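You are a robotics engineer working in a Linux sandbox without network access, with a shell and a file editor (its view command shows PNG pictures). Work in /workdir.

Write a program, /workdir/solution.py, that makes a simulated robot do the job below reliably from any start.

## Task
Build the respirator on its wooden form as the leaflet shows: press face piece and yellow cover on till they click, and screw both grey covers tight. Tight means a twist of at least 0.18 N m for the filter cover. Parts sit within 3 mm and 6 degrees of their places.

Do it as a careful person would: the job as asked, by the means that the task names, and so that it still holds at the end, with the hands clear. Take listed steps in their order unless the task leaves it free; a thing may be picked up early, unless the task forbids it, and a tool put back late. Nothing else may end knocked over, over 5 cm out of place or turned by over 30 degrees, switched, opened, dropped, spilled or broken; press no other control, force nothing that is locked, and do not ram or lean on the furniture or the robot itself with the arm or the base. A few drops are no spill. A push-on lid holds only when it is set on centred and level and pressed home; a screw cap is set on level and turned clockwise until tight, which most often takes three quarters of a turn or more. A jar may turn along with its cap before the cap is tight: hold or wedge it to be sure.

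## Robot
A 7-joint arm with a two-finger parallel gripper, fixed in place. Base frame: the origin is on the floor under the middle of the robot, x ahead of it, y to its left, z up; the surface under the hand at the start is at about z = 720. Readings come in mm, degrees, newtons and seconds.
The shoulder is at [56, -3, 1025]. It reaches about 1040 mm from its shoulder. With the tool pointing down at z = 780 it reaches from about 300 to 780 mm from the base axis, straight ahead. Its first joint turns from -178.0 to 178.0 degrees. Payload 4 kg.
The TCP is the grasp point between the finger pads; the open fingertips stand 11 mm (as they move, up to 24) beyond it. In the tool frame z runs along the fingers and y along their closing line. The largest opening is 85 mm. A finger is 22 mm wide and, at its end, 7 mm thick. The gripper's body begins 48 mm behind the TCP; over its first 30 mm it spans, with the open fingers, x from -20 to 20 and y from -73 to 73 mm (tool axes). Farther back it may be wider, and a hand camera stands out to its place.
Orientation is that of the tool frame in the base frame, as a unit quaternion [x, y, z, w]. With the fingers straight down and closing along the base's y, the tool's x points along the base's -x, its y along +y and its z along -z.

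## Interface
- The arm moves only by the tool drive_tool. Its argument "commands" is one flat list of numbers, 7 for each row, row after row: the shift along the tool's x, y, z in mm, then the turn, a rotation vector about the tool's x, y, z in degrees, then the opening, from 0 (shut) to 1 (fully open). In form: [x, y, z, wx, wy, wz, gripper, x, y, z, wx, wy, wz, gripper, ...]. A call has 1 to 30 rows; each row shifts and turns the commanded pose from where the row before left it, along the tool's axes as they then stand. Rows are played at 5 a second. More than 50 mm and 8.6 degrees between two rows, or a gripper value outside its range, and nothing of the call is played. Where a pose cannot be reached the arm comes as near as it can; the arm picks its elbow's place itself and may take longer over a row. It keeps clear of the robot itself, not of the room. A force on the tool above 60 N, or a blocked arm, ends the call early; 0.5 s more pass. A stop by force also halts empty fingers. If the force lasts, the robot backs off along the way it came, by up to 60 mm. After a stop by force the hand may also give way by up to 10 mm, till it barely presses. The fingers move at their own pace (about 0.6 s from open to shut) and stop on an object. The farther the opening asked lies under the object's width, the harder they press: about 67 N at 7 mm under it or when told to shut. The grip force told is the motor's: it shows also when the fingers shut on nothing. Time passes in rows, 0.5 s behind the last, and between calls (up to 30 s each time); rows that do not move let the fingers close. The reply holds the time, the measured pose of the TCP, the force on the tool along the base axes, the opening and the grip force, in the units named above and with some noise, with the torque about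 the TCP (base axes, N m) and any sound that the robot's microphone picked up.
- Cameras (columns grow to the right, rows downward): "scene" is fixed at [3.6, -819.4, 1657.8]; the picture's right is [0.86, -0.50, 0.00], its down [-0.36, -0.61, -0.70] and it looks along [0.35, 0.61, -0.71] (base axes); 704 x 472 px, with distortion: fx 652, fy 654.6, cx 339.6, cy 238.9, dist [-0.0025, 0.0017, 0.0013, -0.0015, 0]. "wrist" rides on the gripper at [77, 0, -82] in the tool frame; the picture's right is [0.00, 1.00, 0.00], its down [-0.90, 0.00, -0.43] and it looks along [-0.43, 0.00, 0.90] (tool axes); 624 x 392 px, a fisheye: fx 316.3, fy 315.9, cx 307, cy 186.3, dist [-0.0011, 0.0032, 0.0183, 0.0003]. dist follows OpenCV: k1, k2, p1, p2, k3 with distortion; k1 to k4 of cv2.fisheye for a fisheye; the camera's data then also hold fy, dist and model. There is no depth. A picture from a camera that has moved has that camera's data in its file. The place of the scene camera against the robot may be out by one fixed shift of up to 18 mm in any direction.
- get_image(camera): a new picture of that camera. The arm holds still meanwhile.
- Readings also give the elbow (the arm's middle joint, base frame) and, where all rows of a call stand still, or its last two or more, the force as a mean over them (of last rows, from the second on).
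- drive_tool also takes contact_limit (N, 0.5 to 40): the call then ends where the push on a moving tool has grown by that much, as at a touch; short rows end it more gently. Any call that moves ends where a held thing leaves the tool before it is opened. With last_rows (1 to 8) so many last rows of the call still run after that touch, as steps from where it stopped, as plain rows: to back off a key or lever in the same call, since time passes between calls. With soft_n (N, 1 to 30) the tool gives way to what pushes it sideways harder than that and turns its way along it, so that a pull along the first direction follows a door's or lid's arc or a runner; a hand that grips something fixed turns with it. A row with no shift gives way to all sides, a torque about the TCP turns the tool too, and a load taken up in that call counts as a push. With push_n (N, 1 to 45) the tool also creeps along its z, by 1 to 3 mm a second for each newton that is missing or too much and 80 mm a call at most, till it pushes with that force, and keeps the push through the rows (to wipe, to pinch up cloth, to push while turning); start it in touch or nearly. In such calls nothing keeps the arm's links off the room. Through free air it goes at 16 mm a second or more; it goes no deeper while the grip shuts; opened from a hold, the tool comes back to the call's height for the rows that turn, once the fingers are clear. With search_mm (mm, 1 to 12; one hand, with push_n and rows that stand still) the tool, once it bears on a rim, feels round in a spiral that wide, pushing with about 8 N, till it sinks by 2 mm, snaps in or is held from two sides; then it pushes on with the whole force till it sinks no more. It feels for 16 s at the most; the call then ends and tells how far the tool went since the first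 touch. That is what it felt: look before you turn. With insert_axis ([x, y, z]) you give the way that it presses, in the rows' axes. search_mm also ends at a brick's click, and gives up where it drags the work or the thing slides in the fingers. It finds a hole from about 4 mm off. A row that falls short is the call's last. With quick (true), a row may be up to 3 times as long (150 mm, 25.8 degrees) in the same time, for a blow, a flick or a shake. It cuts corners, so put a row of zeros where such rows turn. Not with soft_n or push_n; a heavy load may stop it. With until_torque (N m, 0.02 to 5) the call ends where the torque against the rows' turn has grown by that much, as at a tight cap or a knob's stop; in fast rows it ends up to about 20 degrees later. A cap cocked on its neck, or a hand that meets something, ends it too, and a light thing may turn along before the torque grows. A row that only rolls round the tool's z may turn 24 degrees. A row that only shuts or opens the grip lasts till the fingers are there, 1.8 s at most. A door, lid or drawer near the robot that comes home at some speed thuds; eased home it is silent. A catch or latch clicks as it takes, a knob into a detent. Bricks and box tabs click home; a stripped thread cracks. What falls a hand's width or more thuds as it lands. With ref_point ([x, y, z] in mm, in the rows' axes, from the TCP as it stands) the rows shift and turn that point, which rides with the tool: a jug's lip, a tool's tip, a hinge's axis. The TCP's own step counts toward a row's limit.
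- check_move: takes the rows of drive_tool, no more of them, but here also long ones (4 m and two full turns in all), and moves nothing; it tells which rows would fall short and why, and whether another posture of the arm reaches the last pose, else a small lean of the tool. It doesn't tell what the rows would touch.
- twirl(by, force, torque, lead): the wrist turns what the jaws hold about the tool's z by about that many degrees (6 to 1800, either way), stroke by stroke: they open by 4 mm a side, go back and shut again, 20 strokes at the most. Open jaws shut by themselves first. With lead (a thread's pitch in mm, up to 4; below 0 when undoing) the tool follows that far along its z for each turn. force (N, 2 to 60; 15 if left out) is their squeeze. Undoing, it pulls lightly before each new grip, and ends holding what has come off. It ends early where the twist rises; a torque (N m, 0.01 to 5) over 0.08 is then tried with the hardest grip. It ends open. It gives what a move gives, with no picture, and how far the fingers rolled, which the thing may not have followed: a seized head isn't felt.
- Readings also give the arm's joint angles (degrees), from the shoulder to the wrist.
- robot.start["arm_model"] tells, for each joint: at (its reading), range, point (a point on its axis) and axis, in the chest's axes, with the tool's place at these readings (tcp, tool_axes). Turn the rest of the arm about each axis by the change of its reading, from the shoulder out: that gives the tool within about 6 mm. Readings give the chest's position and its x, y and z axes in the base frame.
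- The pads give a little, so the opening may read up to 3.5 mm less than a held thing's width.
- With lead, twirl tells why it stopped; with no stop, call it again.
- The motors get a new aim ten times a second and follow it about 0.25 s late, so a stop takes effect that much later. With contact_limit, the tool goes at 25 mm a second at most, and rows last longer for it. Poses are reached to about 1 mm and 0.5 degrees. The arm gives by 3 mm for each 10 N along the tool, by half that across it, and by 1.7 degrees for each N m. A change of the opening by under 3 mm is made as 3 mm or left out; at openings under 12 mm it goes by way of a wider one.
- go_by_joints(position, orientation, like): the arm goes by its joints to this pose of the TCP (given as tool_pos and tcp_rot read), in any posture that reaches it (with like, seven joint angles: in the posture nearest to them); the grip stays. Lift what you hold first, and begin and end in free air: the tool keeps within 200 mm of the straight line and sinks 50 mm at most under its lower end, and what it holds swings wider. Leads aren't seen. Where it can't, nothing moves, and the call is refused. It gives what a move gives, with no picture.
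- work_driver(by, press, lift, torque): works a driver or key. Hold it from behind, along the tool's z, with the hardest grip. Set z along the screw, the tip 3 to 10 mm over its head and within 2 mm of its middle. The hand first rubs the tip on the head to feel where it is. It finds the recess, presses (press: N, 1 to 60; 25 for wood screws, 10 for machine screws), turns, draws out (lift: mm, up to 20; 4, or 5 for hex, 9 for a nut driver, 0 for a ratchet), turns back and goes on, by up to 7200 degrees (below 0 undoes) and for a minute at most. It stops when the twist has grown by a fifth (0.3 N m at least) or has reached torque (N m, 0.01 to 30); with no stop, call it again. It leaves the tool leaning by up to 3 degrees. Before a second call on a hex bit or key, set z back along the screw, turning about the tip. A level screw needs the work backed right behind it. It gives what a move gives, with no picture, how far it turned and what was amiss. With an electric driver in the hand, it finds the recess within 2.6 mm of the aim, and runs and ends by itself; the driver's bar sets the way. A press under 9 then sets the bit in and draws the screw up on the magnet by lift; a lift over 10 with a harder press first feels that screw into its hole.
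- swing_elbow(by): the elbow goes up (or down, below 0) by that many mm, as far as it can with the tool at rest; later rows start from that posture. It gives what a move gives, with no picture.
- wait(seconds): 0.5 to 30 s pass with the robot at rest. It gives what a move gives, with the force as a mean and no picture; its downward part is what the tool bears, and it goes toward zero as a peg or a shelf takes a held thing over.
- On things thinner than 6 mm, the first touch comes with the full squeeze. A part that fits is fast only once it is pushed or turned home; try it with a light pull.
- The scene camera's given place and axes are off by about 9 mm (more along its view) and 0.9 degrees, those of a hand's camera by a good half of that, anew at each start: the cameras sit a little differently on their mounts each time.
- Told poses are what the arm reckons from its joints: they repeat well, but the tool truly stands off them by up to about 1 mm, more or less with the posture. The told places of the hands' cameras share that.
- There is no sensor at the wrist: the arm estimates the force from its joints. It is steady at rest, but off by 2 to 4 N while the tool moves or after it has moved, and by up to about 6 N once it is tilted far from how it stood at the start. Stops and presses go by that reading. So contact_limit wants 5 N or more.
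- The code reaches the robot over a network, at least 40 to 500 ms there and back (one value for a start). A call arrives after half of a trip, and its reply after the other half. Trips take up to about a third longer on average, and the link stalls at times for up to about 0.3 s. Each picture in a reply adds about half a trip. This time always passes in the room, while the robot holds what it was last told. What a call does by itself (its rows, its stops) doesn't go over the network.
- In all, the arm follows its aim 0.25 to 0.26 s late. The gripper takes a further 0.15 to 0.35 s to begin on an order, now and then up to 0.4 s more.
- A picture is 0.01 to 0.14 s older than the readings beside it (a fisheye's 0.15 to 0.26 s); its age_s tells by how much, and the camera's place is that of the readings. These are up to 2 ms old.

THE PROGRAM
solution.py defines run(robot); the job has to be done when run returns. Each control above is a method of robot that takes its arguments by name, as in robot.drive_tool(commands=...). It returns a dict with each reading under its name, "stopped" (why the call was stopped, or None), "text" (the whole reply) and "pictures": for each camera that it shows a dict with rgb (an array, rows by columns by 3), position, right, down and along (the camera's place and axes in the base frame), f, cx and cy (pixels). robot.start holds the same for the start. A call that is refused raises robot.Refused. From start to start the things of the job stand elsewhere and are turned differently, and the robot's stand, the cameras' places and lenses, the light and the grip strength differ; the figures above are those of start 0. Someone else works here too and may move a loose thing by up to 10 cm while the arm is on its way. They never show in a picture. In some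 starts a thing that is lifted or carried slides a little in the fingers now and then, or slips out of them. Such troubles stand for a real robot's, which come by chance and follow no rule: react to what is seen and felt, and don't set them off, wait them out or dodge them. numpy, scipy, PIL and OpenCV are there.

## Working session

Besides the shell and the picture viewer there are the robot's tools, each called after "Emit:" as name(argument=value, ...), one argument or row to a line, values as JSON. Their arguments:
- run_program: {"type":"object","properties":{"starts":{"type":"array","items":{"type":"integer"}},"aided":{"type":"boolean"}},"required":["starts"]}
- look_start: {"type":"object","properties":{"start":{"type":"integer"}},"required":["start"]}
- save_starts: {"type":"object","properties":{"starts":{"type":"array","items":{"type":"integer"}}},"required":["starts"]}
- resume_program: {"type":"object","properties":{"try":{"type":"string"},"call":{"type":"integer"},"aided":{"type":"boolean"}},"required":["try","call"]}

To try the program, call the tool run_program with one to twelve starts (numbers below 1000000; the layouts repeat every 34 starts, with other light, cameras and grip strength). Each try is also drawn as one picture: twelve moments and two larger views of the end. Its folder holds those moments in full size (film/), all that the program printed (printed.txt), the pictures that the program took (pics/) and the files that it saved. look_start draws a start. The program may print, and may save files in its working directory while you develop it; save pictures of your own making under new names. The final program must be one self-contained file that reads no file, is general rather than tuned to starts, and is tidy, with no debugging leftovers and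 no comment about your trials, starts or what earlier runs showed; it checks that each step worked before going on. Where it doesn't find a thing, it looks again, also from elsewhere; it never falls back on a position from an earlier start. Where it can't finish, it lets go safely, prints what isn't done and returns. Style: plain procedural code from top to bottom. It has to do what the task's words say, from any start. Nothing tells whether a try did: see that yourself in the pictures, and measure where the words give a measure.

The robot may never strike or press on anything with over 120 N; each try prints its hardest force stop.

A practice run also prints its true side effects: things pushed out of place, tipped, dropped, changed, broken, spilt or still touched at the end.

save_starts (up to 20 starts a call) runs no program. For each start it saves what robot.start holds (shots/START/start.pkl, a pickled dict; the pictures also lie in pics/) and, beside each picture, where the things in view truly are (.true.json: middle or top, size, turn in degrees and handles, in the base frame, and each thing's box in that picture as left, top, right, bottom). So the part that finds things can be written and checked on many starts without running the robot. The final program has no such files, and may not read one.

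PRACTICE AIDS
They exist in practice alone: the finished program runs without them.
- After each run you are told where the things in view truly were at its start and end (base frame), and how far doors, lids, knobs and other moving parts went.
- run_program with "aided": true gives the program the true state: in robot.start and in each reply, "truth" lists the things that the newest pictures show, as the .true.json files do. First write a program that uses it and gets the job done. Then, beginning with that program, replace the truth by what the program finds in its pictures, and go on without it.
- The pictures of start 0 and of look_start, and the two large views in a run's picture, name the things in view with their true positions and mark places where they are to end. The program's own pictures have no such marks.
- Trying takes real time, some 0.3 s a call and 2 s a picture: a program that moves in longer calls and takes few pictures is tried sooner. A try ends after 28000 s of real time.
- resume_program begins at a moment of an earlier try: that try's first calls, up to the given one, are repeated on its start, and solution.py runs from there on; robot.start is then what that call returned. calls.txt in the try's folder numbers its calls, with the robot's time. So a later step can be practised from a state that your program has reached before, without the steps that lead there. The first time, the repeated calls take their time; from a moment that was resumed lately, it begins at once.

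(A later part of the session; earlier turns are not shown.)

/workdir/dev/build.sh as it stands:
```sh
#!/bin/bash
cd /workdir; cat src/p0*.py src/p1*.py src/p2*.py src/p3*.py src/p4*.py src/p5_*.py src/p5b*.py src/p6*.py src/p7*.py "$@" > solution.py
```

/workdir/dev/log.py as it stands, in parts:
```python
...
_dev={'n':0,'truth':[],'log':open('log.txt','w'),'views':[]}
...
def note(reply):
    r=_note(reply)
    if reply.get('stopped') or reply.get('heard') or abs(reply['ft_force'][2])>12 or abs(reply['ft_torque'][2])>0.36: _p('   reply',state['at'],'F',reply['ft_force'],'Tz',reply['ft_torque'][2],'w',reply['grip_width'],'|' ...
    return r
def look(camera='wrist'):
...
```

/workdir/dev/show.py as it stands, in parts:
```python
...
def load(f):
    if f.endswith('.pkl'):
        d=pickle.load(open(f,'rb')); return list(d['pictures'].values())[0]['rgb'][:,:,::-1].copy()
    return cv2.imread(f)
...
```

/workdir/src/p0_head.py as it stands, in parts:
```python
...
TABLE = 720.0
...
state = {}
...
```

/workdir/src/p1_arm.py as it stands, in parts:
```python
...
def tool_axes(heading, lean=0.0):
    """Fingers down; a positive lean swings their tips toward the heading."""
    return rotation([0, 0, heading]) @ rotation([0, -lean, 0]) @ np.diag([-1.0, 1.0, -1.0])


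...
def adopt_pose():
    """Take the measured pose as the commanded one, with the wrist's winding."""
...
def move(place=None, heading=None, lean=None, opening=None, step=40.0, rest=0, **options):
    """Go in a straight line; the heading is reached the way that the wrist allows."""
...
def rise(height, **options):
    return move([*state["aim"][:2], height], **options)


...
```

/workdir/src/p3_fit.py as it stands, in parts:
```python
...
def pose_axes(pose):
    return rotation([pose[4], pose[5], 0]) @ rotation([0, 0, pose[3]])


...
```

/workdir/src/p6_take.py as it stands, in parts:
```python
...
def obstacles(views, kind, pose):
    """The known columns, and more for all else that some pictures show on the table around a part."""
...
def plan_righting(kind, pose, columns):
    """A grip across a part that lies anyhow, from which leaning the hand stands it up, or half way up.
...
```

```bash
cd /workdir && for s in 17 18 19; do echo == $s; dev/L runs/027_start$s/log.txt 190 | grep -vE "calibrate|find_leaflet| parts" | cut -c1-190 | awk 'NR<=46'; done
```

```text
== 17
 79.7 width face piece 42.9 50.5
 81.2 reply [285.4 497.7 838.9] F [1.0, 2.2, 2.1] Tz 0.12 w 31.9 | in row 3: the held thing left the tool | None []
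 117.3 EXAMINE face piece 18 guess [281.4 505.7 712. ] got (([279.8, 508.6, 751.5]), 'tilt 0') truth ([282.0, 506.0, 751.0], 0)
 117.3 recover [face piece] -> [279.8 508.6 720. 107.7 0. 0. ]
 141.7 width face piece 42.9 50.7
 149.4 check_hold [{}] -> 0.95
 156.3 lower [face piece,None] -> True
 159.3 reply [574.4 362.8 809.1] F [-5.2, -4.1, 21.4] Tz 0.05 w 43.6 | | None []
 162.4 reply [573.8 362.3 808.1] F [-9.6, -9.1, 31.3] Tz 0.16 w 43.6 | | snap []
 165.8 press [] -> True
 174.3 inspect [face piece,None] -> [[573.7 362.1 733.7 44.9 -0.2 0.2],True]
 174.3 placed truth [572.0, 360.0, 764.0] 0 [733.0, 795.0]
 191.2 width valve disc 6.4 49.4
 198.3 DROPPED valve disc f 0.9
 231.5 EXAMINE valve disc 31 guess [549. 402.2 784. ] got (([550. , 404.8, 790.4]), 'tilt 108') truth ([551.0, 404.0, 789.0], 106)
 231.5 plan_righting [valve disc,[542.8 400.1 793.2 0. -58.6 90.8],arr] -> [[545.6 401.9 819.8],212.86,5,-55.00,36,21,23]
 247.9 width valve disc 20.9 0.8
 265.1 reply [371.9 414.4 763.4] F [2.6, 1.4, -0.4] Tz 0.5 w 36.1 | | None []
 265.1 set_down [-55.00] -> [402.5 455.3 720. 20.3 0. 0. ]
 296.9 EXAMINE valve disc 37 guess [556.9 396.9 772. ] got (([550.9, 404.5, 791.4]), 'tilt 108') truth ([551.0, 404.0, 789.0], 106)
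 296.9 plan_righting [valve disc,[543.7 399.8 794.2 0. -58.6 90.8],arr] -> [[546.5 401.6 820.8],212.86,5,-55.00,36,21,23]
 312.6 width valve disc 21.6 0.1
 320.2 reply [389.3 438.5 865.5] F [0.4, -0.4, 1.2] Tz 0.39 w 21.6 | | None []
 329.4 set_down [-55.00] -> [402.4 455. 720. 20.4 0. 0. ]
 359.9 EXAMINE valve disc 43 guess [557.1 398. 772. ] got (([551.1, 404.6, 791.4]), 'tilt 108') truth ([551.0, 404.0, 789.0], 106)
 359.9 plan_righting [valve disc,[543.9 399.9 794.2 0. -58.6 90.8],arr] -> [[546.7 401.7 820.8],212.86,5,-55.00,36,21,23]
 375.9 width valve disc 21.1 0.1
 391.1 reply [388.7 438.5 742.7] F [0.8, 0.9, 3.2] Tz 0.39 w 36.3 | | None []
 392.3 set_down [-55.00] -> [401.4 455. 720. 19.9 0. 0. ]
 423.0 EXAMINE valve disc 49 guess [556.8 398. 772. ] got (([551.8, 404.6, 791.4]), 'tilt 108') truth ([551.0, 404.0, 789.0], 106)
 423.0 plan_righting [valve disc,[544.6 399.9 794.2 0. -58.6 90.8],arr] -> [[547.4 401.7 820.8],212.86,5,-55.00,36,21,23]
 438.9 width valve disc 20.9 0.1
 446.4 reply [389.5 437.4 864.9] F [0.6, 0.7, 0.9] Tz 0.37 w 20.9 | | None []
 455.4 set_down [-55.00] -> [403.1 455.7 720. 20.2 0. 0. ]
 485.6 EXAMINE valve disc 55 guess [550.1 400. 784. ] got (([551.1, 404.6, 791.4]), 'tilt 108') truth ([551.0, 404.0, 789.0], 106)
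 485.6 plan_righting [valve disc,[543.9 399.9 794.2 0. -58.6 90.8],arr] -> [[546.7 401.7 820.8],212.86,5,-55.00,36,21,23]
 501.7 width valve disc 21.1 0.0
 509.2 reply [388.9 438.9 864.2] F [0.6, 0.6, 1.8] Tz 0.45 w 21.1 | | None []
 518.5 reply [373.1 415.7 763.3] F [0.9, 0.3, 0.0] Tz 0.38 w 36.3 | | None []
 518.5 set_down [-55.00] -> [402.9 455.4 720. 20. 0. 0. ]
 550.3 EXAMINE valve disc 61 guess [550.6 400.7 784. ] got (([550.6, 404.3, 791.4]), 'tilt 108') truth ([551.0, 404.0, 789.0], 106)
 550.3 plan_righting [valve disc,[543.4 399.6 794.2 0. -58.6 90.8],arr] -> [[546.2 401.4 820.8],212.86,5,-55.00,36,21,23]
 566.0 width valve disc 20.9 0.9
 582.6 reply [372.9 415.3 762.8] F [2.1, 2.1, 0.3] Tz 0.46 w 35.6 | | None []
 582.6 set_down [-55.00] -> [402.1 455.3 720. 20.1 0. 0. ]
 613.0 EXAMINE valve disc 67 guess [550.4 400.3 784. ] got (([551.4, 404.9, 791.4]), 'tilt 108') truth ([551.0, 404.0, 789.0], 106)
== 18
 78.0 width face piece 43.0 49.4
 87.0 DROPPED face piece f 0.0
 121.0 EXAMINE face piece 18 guess [417.4 -9.1 712. ] got (([418.6, -6. , 751.4]), 'tilt 0') truth ([416.0, -5.0, 751.0], 0)
 121.0 plan_righting [face piece,[418.6 -6. 720.4 -6.7 -0. -0.1],arr] -> [[413.4 -49.7 791.1],170.69,0,0.11,68,0,45]
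 138.8 width face piece 44.8 49.5
 151.3 set_down [0.11] RAISES Setback('the face piece slipped out of the fingers')
 185.8 EXAMINE face piece 24 guess [509.6 152.7 712. ] got (([511.9, 152.6, 751.3]), 'tilt 0') truth ([509.0, 152.0, 751.0], 0)
 185.8 recover [face piece] -> [511.9 152.6 720. 24.6 0. 0. ]
 209.5 width face piece 43.0 49.8
 216.4 check_hold [{}] -> 1.01
 223.5 lower [face piece,None] -> True
 226.5 reply [ 512.5 -150.7 808.7] F [-6.9, 3.0, 21.0] Tz -0.1 w 43.8 | | None []
 229.4 reply [ 511.9 -150.4 807.9] F [-11.4, 3.1, 32.3] Tz -0.03 w 43.8 | | snap []
 232.8 press [] -> True
 240.6 inspect [face piece,None] -> [[ 511.7 -151. 733.5 0. -0.1 0.2],True]
 240.6 placed truth [509.0, -150.0, 764.0] 0 [733.0, 795.0]
 256.8 width valve disc 6.3 48.8
 263.4 reply [ 434.6 -170.7 856.5] F [-0.8, 0.4, -0.4] Tz -0.07 w 18.9 | | thud []
 263.4 DROPPED valve disc f 0.3
 296.0 EXAMINE valve disc 37 guess [ 414.5 -164.4 724. ] got (([ 415.9, -167.5, 727.5]), 'tilt 120') truth ([415.0, -167.0, 728.0], 118)
 296.0 plan_righting [valve disc,[ 413.4 -160.1 732. 0. 113.1 38.9],arr] -> [[ 407.1 -149.1 754.8],118.96,-30,-32.00,36,21,23]
 311.5 width valve disc 21.7 1.3
 330.8 set_down [-32.00] -> [394.9 20.8 720. 125.7 0. 0. ]
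 364.0 EXAMINE valve disc 43 guess [ 414.3 -165.5 724. ] got (([ 415.7, -167.6, 728.5]), 'tilt 120') truth ([416.0, -167.0, 728.0], 118)
 364.0 plan_righting [valve disc,[ 413.2 -160.2 733. 0. 113.1 38.9],arr] -> [[ 406.9 -149.2 755.8],118.96,-30,-32.00,36,21,23]
 379.4 width valve disc 20.6 0.7
 399.0 set_down [-32.00] -> [395. 20.3 720. 126.3 0. 0. ]
 400.2 reply [374.2 -25.4 804.3] F [-1.1, 1.2, 0.4] Tz -0.37 w 35.7 | | None []
 432.0 EXAMINE valve disc 49 guess [ 412.2 -164.7 724. ] got (([ 415.6, -167.8, 728.5]), 'tilt 120') truth ([415.0, -167.0, 728.0], 118)
 432.0 plan_righting [valve disc,[ 413.1 -160.4 733. 0. 113.1 38.9],arr] -> [[ 406.8 -149.4 755.8],118.96,-30,-32.00,36,21,23]
 447.9 width valve disc 21.3 0.1
 450.3 reply [ 405.3 -150.5 865.6] F [0.0, 0.1, 0.0] Tz -0.42 w 21.3 | | None []
 467.2 set_down [-32.00] -> [394.2 21.2 720. 125.9 0. 0. ]
 500.1 EXAMINE valve disc 55 guess [ 414.1 -165.3 724. ] got (([ 415.5, -168.4, 728.5]), 'tilt 120') truth ([415.0, -167.0, 728.0], 118)
 500.1 plan_righting [valve disc,[ 413. -161. 733. 0. 113.1 38.9],arr] -> [[ 406.7 -150. 755.8],118.96,-30,-32.00,36,21,23]
 508.0 reply [ 390.6 -125.8 869.8] F [-0.6, 0.8, -1.9] Tz -0.41 w 35.7 | | None []
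 515.4 width valve disc 20.6 0.0
 534.9 set_down [-32.00] -> [394.3 20.7 720. 125.2 0. 0. ]
 567.6 EXAMINE valve disc 61 guess [ 412.1 -165.9 724. ] got (([ 415.9, -168. , 728.8]), 'tilt 117') truth ([415.0, -167.0, 728.0], 118)
 567.6 plan_righting [valve disc,[ 412.7 -160.6 732.8 0. 106.8 46.9],arr] -> [[ 406.8 -147.3 754.4],113.69,-35,-33.68,36,21,23]
 583.5 width valve disc 20.6 0.0
 603.2 set_down [-33.68] -> [395.7 20.9 720. 130.5 0. 0. ]
 636.0 EXAMINE valve disc 67 guess [ 411.8 -165.8 724. ] got (([ 415.2, -167.9, 728.5]), 'tilt 120') truth ([415.0, -167.0, 728.0], 118)
 636.0 plan_righting [valve disc,[ 412.7 -160.5 733. 0. 113.1 38.9],arr] -> [[ 406.4 -149.5 755.8],118.96,-30,-32.00,36,21,23]
 651.2 width valve disc 21.3 0.1
 670.7 set_down [-32.00] -> [393.9 21.5 720. 125.9 0. 0. ]
== 19
 74.0 width face piece 42.9 62.2
 82.9 DROPPED face piece f 1.0
 116.5 EXAMINE face piece 18 guess [518.3 411.1 724. ] got (([526.9, 408.3, 780.2]), 'tilt 22') truth ([525.0, 405.0, 780.0], 22)
 116.5 plan_righting [face piece,[535.3 400.7 751.4 40.5 -14.3 -16. ],arr] -> [[542.6 386.3 833.4],138.19,-20,1.52,68,0,45]
 132.3 width face piece 53.7 62.4
 147.6 set_down [1.52] -> [353.2 510.2 720. 142.3 0. 0. ]
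 179.2 EXAMINE face piece 24 guess [353.6 508.9 712. ] got (([353.2, 510.6, 751.6]), 'tilt 0') truth ([356.0, 508.0, 751.0], 0)
 179.2 recover [face piece] -> [353.2 510.8 720. 142.5 0. 0. ]
 204.3 width face piece 43.2 62.8
 207.3 reply [366.1 503.1 839. ] F [-0.3, 0.7, 1.7] Tz -0.09 w 12.7 | in row 5: the held thing left the tool | None []
 242.1 EXAMINE face piece 32 guess [346.4 495.2 712. ] got (([346.3, 497.8, 751.3]), 'tilt 0') truth ([348.0, 494.0, 751.0], 0)
 242.1 recover [face piece] -> [346.3 497.9 720. 111.9 0. 0. ]
 265.1 width face piece 42.9 62.8
 270.6 reply [382.3 479. 858.1] F [-1.5, 0.0, 0.4] Tz -0.56 w 42.9 | | None []
 272.7 check_hold [{}] -> 1.51
 279.5 lower [face piece,None] -> True
 282.4 reply [539.5 398.6 808.9] F [-6.1, -4.9, 21.0] Tz 0.07 w 43.5 | | None []
 285.4 reply [539.7 398.7 808.6] F [-8.9, -8.5, 31.8] Tz 0.14 w 43.5 | | None []
 288.4 reply [538.9 398.4 807.9] F [-14.1, -14.1, 42.5] Tz 0.26 w 43.5 | | snap []
 291.8 press [] -> True
 300.1 inspect [face piece,None] -> [[538.9 398.3 733.3 44.7 -0.2 0.1],True]
 300.1 placed truth [536.0, 395.0, 764.0] 0 [733.0, 795.0]
 316.4 width valve disc 6.5 62.0
 331.6 set_down [-6.02] -> [612.7 262.8 720. -59.2 0. 0. ]
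 342.7 width valve disc 6.5 61.5
 349.6 DROPPED valve disc f 0.5
 381.5 EXAMINE valve disc 47 guess [574.2 375.2 784. ] got (([572.7, 373. , 788.3]), 'tilt 138') truth ([572.0, 372.0, 788.0], 132)
 381.5 plan_righting [valve disc,[ 577.2 376.9 795. 0. 89.7 -105.1],arr] -> [[576.7 376.5 821.2],-139.54,0,20.17,36,21,23]
 396.7 width valve disc 20.8 0.1
 410.9 set_down [20.17] -> [367.1 495.2 720. 18.1 0. 0. ]
 444.1 EXAMINE valve disc 53 guess [573. 377.3 796. ] got (([573.5, 373.1, 788.3]), 'tilt 138') truth ([573.0, 372.0, 788.0], 132)
 444.1 plan_righting [valve disc,[ 578. 377. 795. 0. 89.7 -105.1],arr] -> [[577.5 376.6 821.2],-139.54,0,20.17,36,21,23]
 459.0 width valve disc 21.6 0.0
 473.9 set_down [20.17] -> [388.9 535.7 720. 76.9 0. 0. ]
 476.2 reply [374.5 563.2 870.6] F [-0.3, 0.9, 1.7] Tz -0.4 w 36.5 | | None []
 506.8 EXAMINE valve disc 59 guess [634.6 488.5 748. ] got (([650.9, 478.4, 731.6]), 'tilt 24') truth ([655.0, 479.0, 729.0], 0)
 506.8 plan_righting [valve disc,[654. 480.4 723.4 0. 13.3 -20.5],arr] -> [[642.7 473.1 752.6],-146.96,-25,-0.59,30,0,7]
 522.3 width valve disc 6.5 60.9
 536.7 reply [432.6 515.2 794.1] F [0.5, -0.9, 1.2] Tz -0.47 w 30.0 | | None []
 536.7 set_down [-0.59] -> [432. 517.6 720. 41.4 0. 0. ]
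 567.5 EXAMINE valve disc 65 guess [432.6 515.2 724. ] got (([432.6, 515.2, 730. ]), 'tilt 0') truth ([432.0, 514.0, 729.0], 0)
 567.5 recover [valve disc] -> [432.6 515.2 720. 0. 0. 0. ]
 588.4 width valve disc 6.5 61.7
 592.6 check_hold [{}] -> 0.33
 597.6 lower [valve disc,0] -> True
 606.1 inspect [valve disc,0] -> [[508.4 429.8 780.3 44.6 -0.7 1.7],True]
```

```bash
cd /workdir && grep -l "plan_righting \[valve" runs/*/log.txt; for f in $(grep -l "plan_righting \[valve" runs/*/log.txt | grep -v -E "027_start1[789]"); do echo == $f; dev/L $f 170 | grep -E "EXAMINE valve|plan_righting \[valve|width valve|grip \[valve" | head -24; done | cut -c1-170 | head -120
```

```text
runs/019_start9/log.txt
runs/020_start12/log.txt
runs/020_start9/log.txt
runs/027_start16/log.txt
runs/027_start17/log.txt
runs/027_start18/log.txt
runs/027_start19/log.txt
== runs/019_start9/log.txt
 268.1 EXAMINE valve disc 37 guess [575.2 20.9 772. ] got None truth None
 281.8 EXAMINE valve disc 40 guess [ 572.7 -316.6 724. ] got (([ 572. , -312.3, 728.5]), 'tilt 120') truth ([572.0, -313.0, 728.0], 118)
 281.8 plan_righting [valve disc,[ 571.5 -320. 733. 0. -120.2 7.3],arr] -> [[ 572.1 -310.2 748.1],266.53,30,-55.00,36,21,23]
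 343.7 EXAMINE valve disc 46 guess [543.6 227.2 724. ] got (([544.6, 227.2, 730. ]), 'tilt 0') truth ([543.0, 226.0, 729.0], 0)
 437.6 EXAMINE valve disc 59 guess [ 512.9 -191.1 772. ] got (([ 512.6, -192.7, 790. ]), 'tilt 8') truth ([512.0, -193.0, 790.0], 8)
 437.6 plan_righting [valve disc,[ 513.2 -191.6 781. 0. 7. -3.6],arr] -> [[ 511.2 -195.4 822. ],-117.44,-5,2.84,20,0,7]
 453.6 grip [valve disc,[ 513.2 -191.6 781. 0. 7. -3.6],[ 511.2 -195.4 822. ],-117.44,0,7] RAISES Setback('the fingers did not shut on the valve disc')
 485.3 EXAMINE valve disc 65 guess [ 511.5 -192.9 772. ] got (([ 512.5, -192.9, 789. ]), 'tilt 0') truth ([513.0, -193.0, 788.0], 0)
 485.3 plan_righting [valve disc,[ 512.5 -192.9 780. 0. 0. 0. ],arr] -> [[ 512.5 -192.9 821.2],160.00,0,0.00,20,0,7]
 499.6 grip [valve disc,[ 512.5 -192.9 780. 0. 0. 0. ],[ 512.5 -192.9 821.2],160.00,0,7] RAISES Setback('the fingers did not shut on the valve disc')
 529.3 EXAMINE valve disc 71 guess [ 512.8 -192.7 784. ] got (([ 511.8, -192.7, 789. ]), 'tilt 0') truth ([513.0, -193.0, 788.0], 0)
 529.3 plan_righting [valve disc,[ 511.8 -192.7 780. 0. 0. 0. ],arr] -> [[ 511.8 -192.7 821.2],160.00,0,0.00,20,0,7]
 543.0 grip [valve disc,[ 511.8 -192.7 780. 0. 0. 0. ],[ 511.8 -192.7 821.2],160.00,0,7] RAISES Setback('the fingers did not shut on the valve disc')
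 572.7 EXAMINE valve disc 77 guess [ 512.3 -192.7 784. ] got (([ 512.3, -192.7, 789. ]), 'tilt 0') truth ([513.0, -193.0, 788.0], 0)
 572.7 plan_righting [valve disc,[ 512.3 -192.7 780. 0. 0. 0. ],arr] -> [[ 512.3 -192.7 821.2],160.00,0,0.00,20,0,7]
 586.5 grip [valve disc,[ 512.3 -192.7 780. 0. 0. 0. ],[ 512.3 -192.7 821.2],160.00,0,7] RAISES Setback('the fingers did not shut on the valve disc')
 616.0 EXAMINE valve disc 83 guess [ 513.1 -192.9 784. ] got (([ 512.1, -192.9, 789. ]), 'tilt 0') truth ([513.0, -193.0, 788.0], 0)
 616.0 plan_righting [valve disc,[ 512.1 -192.9 780. 0. 0. 0. ],arr] -> [[ 512.1 -192.9 821.2],160.00,0,0.00,20,0,7]
 629.8 grip [valve disc,[ 512.1 -192.9 780. 0. 0. 0. ],[ 512.1 -192.9 821.2],160.00,0,7] RAISES Setback('the fingers did not shut on the valve disc')
 659.1 EXAMINE valve disc 89 guess [ 512.8 -192.7 784. ] got (([ 511.8, -192.7, 789. ]), 'tilt 0') truth ([513.0, -193.0, 788.0], 0)
 659.1 plan_righting [valve disc,[ 511.8 -192.7 780. 0. 0. 0. ],arr] -> [[ 511.8 -192.7 821.2],160.00,0,0.00,20,0,7]
 672.6 grip [valve disc,[ 511.8 -192.7 780. 0. 0. 0. ],[ 511.8 -192.7 821.2],160.00,0,7] RAISES Setback('the fingers did not shut on the valve disc')
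 703.3 EXAMINE valve disc 95 guess [ 512.6 -192.4 784. ] got (([ 512.4, -193.2, 789. ]), 'tilt 3') truth ([513.0, -193.0, 788.0], 0)
 703.3 plan_righting [valve disc,[ 512.8 -193.5 780. 0. -2. -2.2],arr] -> [[ 510.5 -191.5 821. ],137.51,-5,-2.04,20,0,7]
== runs/020_start12/log.txt
 287.7 EXAMINE valve disc 37 guess [479.5 519.6 724. ] got (([482.4, 520.6, 728.6]), 'tilt 118') truth ([481.0, 520.0, 728.0], 118)
 287.7 plan_righting [valve disc,[475.3 517. 732.9 0. -52.5 106. ],arr] -> [[474.7 516.7 750.3],206.34,-5,-5.31,36,21,23]
 343.7 EXAMINE valve disc 43 guess [352.3 561.3 724. ] got (([354.6, 565.1, 728.7]), 'tilt 118') truth ([354.0, 564.0, 728.0], 118)
 343.7 plan_righting [valve disc,[ 350.5 558.3 732.9 0. -100.8 61.1],arr] -> [[350.9 559. 750.4],238.80,0,0.12,36,21,23]
 399.1 EXAMINE valve disc 49 guess [297.7 507.4 712. ] got (([300.7, 510.6, 728.6]), 'tilt 119') truth ([300.0, 511.0, 728.0], 118)
 399.1 plan_righting [valve disc,[295.3 504.9 732.9 0. -86.2 82.1],arr] -> [[301.1 511. 748.7],226.40,25,-55.00,36,21,23]
 461.6 EXAMINE valve disc 55 guess [227.6 591.9 724. ] got (([227.6, 591.9, 730. ]), 'tilt 0') truth ([227.0, 591.0, 729.0], 0)
 549.5 EXAMINE valve disc 68 guess [509. 465.1 712. ] got (([503.9, 461.9, 728.8]), 'tilt 117') truth ([504.0, 462.0, 728.0], 118)
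 549.5 plan_righting [valve disc,[ 511.3 458.7 732.8 0. -47.1 -106.7],arr] -> [[494.7 466. 744.4],156.18,-55,40.00,36,21,23]
 614.2 EXAMINE valve disc 74 guess [352.4 555.5 724. ] got (([353.4, 555.5, 730. ]), 'tilt 0') truth ([353.0, 555.0, 729.0], 0)
 707.0 EXAMINE valve disc 87 guess [344.2 305.9 724. ] got (([344.2, 305.9, 730. ]), 'tilt 0') truth ([344.0, 306.0, 729.0], 0)
 707.0 plan_righting [valve disc,[344.2 305.9 721. 0. 0. 0. ],arr] -> [[344.2 305.9 753.2],230.00,0,0.00,20,0,7]
 765.1 EXAMINE valve disc 93 guess [492.2 332.5 748. ] got None truth ([464.0, 331.0, 788.0], 0)
 776.9 EXAMINE valve disc 96 guess [519.7 332.5 712. ] got None truth None
 790.0 EXAMINE valve disc 99 guess [269.7 290. 712. ] got (([271. , 291.4, 730. ]), 'tilt 5') truth ([270.0, 291.0, 729.0], 0)
== runs/020_start9/log.txt
 289.6 EXAMINE valve disc 37 guess [ 633.2 -280.6 712. ] got (([ 626.1, -275.2, 728.8]), 'tilt 116') truth ([626.0, -276.0, 728.0], 118)
 289.6 plan_righting [valve disc,[ 628. -283.1 732.8 0. -113. -27.5],arr] -> [[ 625.7 -273.5 747.9],283.66,30,-55.00,36,21,23]
 357.3 EXAMINE valve disc 43 guess [ 531.2 -330.3 712. ] got (([ 530.2, -331.7, 730. ]), 'tilt 4') truth ([530.0, -332.0, 729.0], 0)
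== runs/027_start16/log.txt
 227.7 width valve disc 6.3 65.9
 260.3 EXAMINE valve disc 37 guess [ 641.6 -213.5 724. ] got (([ 642.6, -214.5, 730. ]), 'tilt 0') truth ([642.0, -215.0, 729.0], 0)
 278.4 width valve disc 6.3 65.9
 307.6 width valve disc 6.3 66.5
 342.8 EXAMINE valve disc 50 guess [412. -41.2 724. ] got (([412. , -40.2, 730. ]), 'tilt 0') truth ([411.0, -40.0, 729.0], 0)
 342.8 plan_righting [valve disc,[412. -40.2 721. 0. 0. 0. ],arr] -> [[412. -40.2 753.2],170.00,0,0.00,30,0,7]
 356.0 width valve disc 6.3 65.5
 395.1 EXAMINE valve disc 56 guess [400.9 29.6 724. ] got (([399.9, 29.6, 730. ]), 'tilt 0') truth ([400.0, 29.0, 729.0], 0)
 412.6 width valve disc 6.3 66.2
 453.8 width valve disc 6.3 66.3
 488.4 EXAMINE valve disc 69 guess [ 443.3 -248.9 724. ] got (([ 438.9, -247.6, 728.7]), 'tilt 117') truth ([439.0, -247.0, 728.0], 118)
 488.4 plan_righting [valve disc,[ 446.8 -248.1 732.8 0. -7.7 -117. ],arr] -> [[ 446. -248.1 759.3],176.24,0,-0.72,36,21,23]
 502.9 width valve disc 22.1 0.9
 545.3 EXAMINE valve disc 75 guess [508.8 -80.4 748. ] got None truth ([512.0, -106.0, 788.0], 0)
 557.6 EXAMINE valve disc 78 guess [ 513.8 -295.4 724. ] got (([ 512.7, -297.4, 728.5]), 'tilt 121') truth ([512.0, -298.0, 728.0], 118)
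 557.6 plan_righting [valve disc,[ 518.3 -292. 733. 0. 83.8 -86.6],arr] -> [[ 511.2 -298.8 748.1],44.04,30,-55.00,36,21,23]
 574.5 width valve disc 23.9 0.0
 618.8 EXAMINE valve disc 84 guess [ 535.3 -392.6 724. ] got (([ 534.3, -392.6, 729. ]), 'tilt 0') truth ([534.0, -392.0, 729.0], 0)
 637.3 width valve disc 6.3 65.7
```

```bash
cd /workdir && grep -H -E "left the tool" runs/*/log.txt | sed -E 's/ +/ /g' | cut -c1-170; echo; grep -H -E "slipped|left the tool|moved in the fingers" runs/*/printed.txt | cut -c1-140; cat dev/res.py
```

```text
runs/015_start0/log.txt: 180.7 reply [572.2 36.8 799. ] F [-0.8, 0.5, -0.4] w 0.0 | stopped in row 4: the held thing left the tool; the commanded pose is now the measured
runs/017_start18/log.txt: 205.2 reply [600.4 -30.7 799. ] F [-0.7, 1.0, -0.2] Tz -0.08 w 0.0 | in row 3: the held thing left the tool | None []
runs/017_start8/log.txt: 245.5 reply [579.7 218.4 857. ] F [0.5, 2.6, 0.1] Tz 0.07 w 43.5 | in row 4: the held thing left the tool | thud []
runs/018_start16/log.txt: 213.7 reply [ 361.3 -191.6 800.3] F [-1.6, -1.5, 0.1] Tz 0.19 w 44.1 | in row 3: the held thing left the tool | None []
runs/020_start12/log.txt: 563.1 reply [495. 465.5 743.3] F [-0.2, -1.9, 2.1] Tz 0.24 w 22.8 | in row 5: the held thing left the tool | None []
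runs/021_start14/log.txt: 431.1 reply [626.2 270.2 790. ] F [0.8, 1.5, -0.6] Tz -0.23 w 0.0 | in row 4: the held thing left the tool | None []
runs/021_start14/log.txt: 598.8 reply [543.8 162.7 795.6] F [-1.5, 1.5, 0.5] Tz -0.09 w 0.0 | in row 6: the held thing left the tool | None []
runs/024_start11/log.txt: 344.8 reply [453.9 86.4 798.7] F [-1.7, 1.0, -3.3] Tz -0.05 w 49.9 | in row 1: the held thing left the tool | None []
runs/024_start11/log.txt: 344.8 set_down [0.17] RAISES Setback('the held thing left the tool')
runs/027_start16/log.txt: 574.5 reply [ 511.9 -297.2 748.9] F [-1.3, -0.9, 3.2] Tz 0.14 w 23.9 | in row 5: the held thing left the tool | None []
runs/027_start17/log.txt: 81.2 reply [285.4 497.7 838.9] F [1.0, 2.2, 2.1] Tz 0.12 w 31.9 | in row 3: the held thing left the tool | None []
runs/027_start19/log.txt: 207.3 reply [366.1 503.1 839. ] F [-0.3, 0.7, 1.7] Tz -0.09 w 12.7 | in row 5: the held thing left the tool | None []

runs/015_start0/printed.txt:    raise Setback(f"the {kind} slipped out of the fingers")
runs/015_start0/printed.txt:<run_path>.Setback: the valve disc slipped out of the fingers
runs/017_start18/printed.txt:Trying again: the valve disc slipped out of the fingers.
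runs/017_start8/printed.txt:Trying again: the filter slipped out of the fingers.
runs/018_start16/printed.txt:Trying again: the filter slipped out of the fingers.
runs/021_start14/printed.txt:Beginning again with the grey cover: the held thing left the tool.
runs/021_start14/printed.txt:Beginning again with the yellow cover: the held thing left the tool.
runs/024_start11/printed.txt:While setting the face piece up: the held thing left the tool.
runs/027_start17/printed.txt:Beginning again with the face piece: the face piece slipped out of the fingers.
runs/027_start18/printed.txt:While setting the face piece up: the face piece slipped out of the fingers.
runs/027_start19/printed.txt:Beginning again with the face piece: the held thing left the tool.

def run(robot):
    state.clear()
    state.update(robot=robot, heard=[],opening=85)
    state.update({k:v for k,v in pickle.load(open('/workdir/runs/024_start16/v020.pkl','rb'))['st'].items() if v is not None})
    note(robot.start); adopt_pose()
    pose=np.array([507.3,-98.7,749.7,2.6,-26.5,-1.9])
    place, heading, lean, end, opening, shut, width = plan_righting('face piece', pose, obstacles([], 'face piece', pose))
    down=tool_axes(heading,lean)[:,2]
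    move(place-70*down,heading,lean,opening=68); move(place,step=4,contact_limit=9); print(state['at']-place)
    look()
    for s in (52,48,44,0):
        r=move(opening=s,rest=4); print(s,r['grip_width'],r['finger_force'],r['ft_force'])
    look()
    for i in range(4):
        r=rise(state['aim'][2]+10,step=5); print(r['grip_width'],r['finger_force'],r['ft_force'],r['stopped']); look(); print([(t['centre'],t['tilt']) for t in _dev['truth'] if 'face' in t['name']])
```

```bash
cd /workdir && awk '$2>294 && $2<315' runs/027_start18/calls.txt; cat > dev/res.py <<'EOF'

def run(robot):
    state.clear()
    state.update(robot=robot, heard=[],opening=85)
    state.update({k:v for k,v in pickle.load(open('/workdir/runs/027_start18/v039.pkl','rb'))['st'].items() if v is not None})
    note(robot.start); adopt_pose()
    pose=np.array([413.4,-160.1,732.,0,113.1,38.9])
    place, heading, lean, end, opening, shut, width = plan_righting('valve disc', pose, obstacles([], 'valve disc', pose))
    print(place,heading,lean,end)
    down=tool_axes(heading,lean)[:,2]
    print('tip',place+24*down,'disc',pose[:3]+pose_axes(pose)[:,2])
    rise(TABLE+150); move([*(place-70*down)[:2],TABLE+150],heading,lean,opening=opening)
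    move(place-70*down); move(place,step=4,contact_limit=9); print(state['at']-place)
    def T(): look(); return [(t['centre'],t['tilt']) for t in _dev['truth'] if 'valve' in t['name'] and abs(t['centre'][0]-415)<50]
    print(T())
    for s in (27,24,21,18,15,0):
        r=move(opening=s,rest=4); print(s,r['grip_width'],r['finger_force'],r['stopped'],T())
    for i in range(2):
        r=rise(state['aim'][2]+15,step=5); print(r['grip_width'],r['finger_force'],r['ft_force'],r['stopped'],T())
EOF
dev/build.sh dev/log.py dev/res.py
```

```text
155 296.0 s drive_tool
156 296.3 s get_image
157 299.8 s drive_tool
158 303.0 s drive_tool
159 304.0 s drive_tool
160 305.7 s drive_tool
161 306.9 s drive_tool
162 309.3 s drive_tool
163 311.5 s drive_tool
164 313.8 s drive_tool
```

Emit:
resume_program(
  try="027_start18",
  call=156,
  aided=true,
)

```text
start 18: the program ran to its end; ended at 326 s after 21 calls; force stops 0; side effects: none; picture: runs/028_start18/film.png
truly, at the start (base frame, mm): valve disc middle [628.0, 7.0, 729.0], turned 148.0 degrees; valve disc middle [358.0, -230.0, 729.0], turned -94.0 degrees; valve disc middle [543.0, 39.0, 729.0], turned 110.0 degrees; pleated filter middle [556.0, -422.0, 731.0], turned -164.0 degrees; pleated filter middle [652.0, -432.0, 731.0], turned 39.0 degrees; respirator face piece middle [415.0, 27.0, 751.0], turned 109.0 degrees; filter cover middle [620.0, -274.0, 732.0], turned -72.0 degrees; filter cover middle [642.0, -135.0, 732.0], turned -4.0 degrees; outlet cover middle [408.0, -354.0, 731.0], turned 96.0 degrees; respirator leaflet middle [816.0, -65.0, 853.0], turned -92.0 degrees
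truly, at the end (base frame, mm): valve disc middle [628.0, 7.0, 729.0], turned 148.0 degrees; valve disc middle [414.0, -167.0, 728.0], turned 37.0 degrees; valve disc middle [543.0, 39.0, 729.0], turned 110.0 degrees; pleated filter middle [556.0, -422.0, 731.0], turned -164.0 degrees; pleated filter middle [652.0, -432.0, 731.0], turned 39.0 degrees; respirator face piece middle [509.0, -150.0, 764.0], turned -90.0 degrees; filter cover middle [620.0, -274.0, 732.0], turned -72.0 degrees; filter cover middle [642.0, -135.0, 732.0], turned -4.0 degrees; outlet cover middle [408.0, -354.0, 731.0], turned 96.0 degrees; glove pack middle [460.0, -530.0, 739.0], turned -1.0 degrees; respirator leaflet middle [816.0, -65.0, 853.0], turned -92.0 degrees
[ 407.1 -149.1  754.9] 118.98031787872429 -30 -31.98096037487818
tip [ 413.  -159.6  734.1] disc [ 413.7 -160.9  731.5]
[-1.5  0.5  0.5]
[([415.0, -167.0, 728.0], 118)]
27 27.3 0.0 None [([415.0, -167.0, 728.0], 118)]
24 24.1 0.2 None [([415.0, -167.0, 728.0], 118)]
21 21.3 0.1 None [([415.0, -167.0, 728.0], 119)]
18 18.5 0.7 None [([416.0, -167.0, 728.0], 118)]
15 14.7 1.4 stopped in row 5: the held thing left the tool; the commanded pose is now the measured one [([415.0, -166.0, 727.0], 119)]
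0 0.0 40.3 None [([415.0, -167.0, 727.0], 121)]
0.0 40.1 [-2.1, 0.7, -1.6] stopped in row 3: the held thing left the tool; the commanded pose is now the measured one [([414.0, -167.0, 728.0], 119)]
0.0 39.6 [-1.9, 0.0, -1.0] None [([414.0, -167.0, 728.0], 118)]
```

```bash
cd /workdir && awk '$2>556 && $2<560' runs/027_start16/calls.txt; cat > dev/res.py <<'EOF'

def run(robot):
    state.clear()
    state.update(robot=robot, heard=[],opening=85)
    state.update({k:v for k,v in pickle.load(open('/workdir/runs/027_start16/v080.pkl','rb'))['st'].items() if v is not None})
    note(robot.start); adopt_pose()
    pose=np.array([518.3,-292.,733.,0.,83.8,-86.6])
    place, heading, lean, end, opening, shut, width = plan_righting('valve disc', pose, obstacles([], 'valve disc', pose))
    print(place,heading,lean,end)
    down=tool_axes(heading,lean)[:,2]
    print('tip',place+24*down,'disc',pose[:3]+pose_axes(pose)[:,2])
    rise(TABLE+150); move([*(place-70*down)[:2],TABLE+150],heading,lean,opening=opening)
    move(place-70*down); move(place,step=4,contact_limit=9); print(state['at']-place)
    def T(): look(); return [(t['centre'],t['tilt']) for t in _dev['truth'] if 'valve' in t['name'] and abs(t['centre'][1]+295)<50]
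    print(T())
    for s in (27,24,21,18,15,0):
        r=move(opening=s,rest=4); print(s,r['grip_width'],r['finger_force'],r['stopped'],T())
    for i in range(2):
        r=rise(state['aim'][2]+15,step=5); print(r['grip_width'],r['finger_force'],r['ft_force'],r['stopped'],T())
EOF
dev/build.sh dev/log.py dev/res.py
```

```text
349 557.6 s drive_tool
350 557.7 s get_image
```

Emit:
resume_program(
  try="027_start16",
  call=350,
  aided=true,
)

```text
start 16: the program ran to its end; ended at 584 s after 21 calls; force stops 0; side effects: rp valve2 is still touched; picture: runs/029_start16/film.png
truly, at the start (base frame, mm): valve disc middle [427.0, -36.0, 729.0], turned 166.0 degrees; valve disc middle [644.0, -188.0, 729.0], turned -37.0 degrees; valve disc middle [519.0, -301.0, 729.0], turned -39.0 degrees; pleated filter middle [361.0, -192.0, 731.0], turned 141.0 degrees; pleated filter middle [406.0, -424.0, 731.0], turned -116.0 degrees; respirator face piece middle [470.0, 116.0, 751.0], turned 60.0 degrees; filter cover middle [610.0, -290.0, 732.0], turned 115.0 degrees; filter cover middle [335.0, -293.0, 732.0], turned -119.0 degrees; outlet cover middle [435.0, -339.0, 731.0], turned 53.0 degrees; glove pack middle [460.0, -530.0, 739.0], turned -1.0 degrees
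truly, at the end (base frame, mm): valve disc middle [512.0, -298.0, 757.0], turned 23.0 degrees; pleated filter middle [361.0, -192.0, 731.0], turned 141.0 degrees; pleated filter middle [406.0, -424.0, 731.0], turned -116.0 degrees; respirator face piece middle [509.0, -150.0, 764.0], turned -90.0 degrees; filter cover middle [610.0, -290.0, 732.0], turned 115.0 degrees; filter cover middle [335.0, -293.0, 732.0], turned -119.0 degrees; outlet cover middle [435.0, -339.0, 731.0], turned 53.0 degrees; glove pack middle [460.0, -530.0, 739.0], turned -1.0 degrees; thermometer box middle [460.0, -630.0, 740.0], turned 1.0 degrees; respirator leaflet middle [799.0, -70.0, 853.0], turned -91.0 degrees
[ 508.  -302.   748.6] 44.0586047769788 40 -55.0
tip [ 519.1 -291.2  730.2] disc [ 517.7 -292.6  732.5]
[-0.1  0.1  0.1]
[([512.0, -298.0, 728.0], 118)]
27 27.3 0.2 None [([512.0, -298.0, 728.0], 118)]
24 24.4 0.4 None [([512.0, -298.0, 728.0], 118)]
21 22.1 7.9 None [([512.0, -299.0, 728.0], 118)]
18 21.2 17.2 None [([512.0, -299.0, 728.0], 118)]
15 20.4 34.2 None [([512.0, -299.0, 728.0], 118)]
0 19.9 66.7 None [([512.0, -299.0, 728.0], 118)]
19.9 66.1 [0.3, 0.9, 1.3] None [([512.0, -298.0, 742.0], 118)]
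19.9 66.6 [-0.2, 0.3, 2.6] None [([512.0, -298.0, 757.0], 118)]
```

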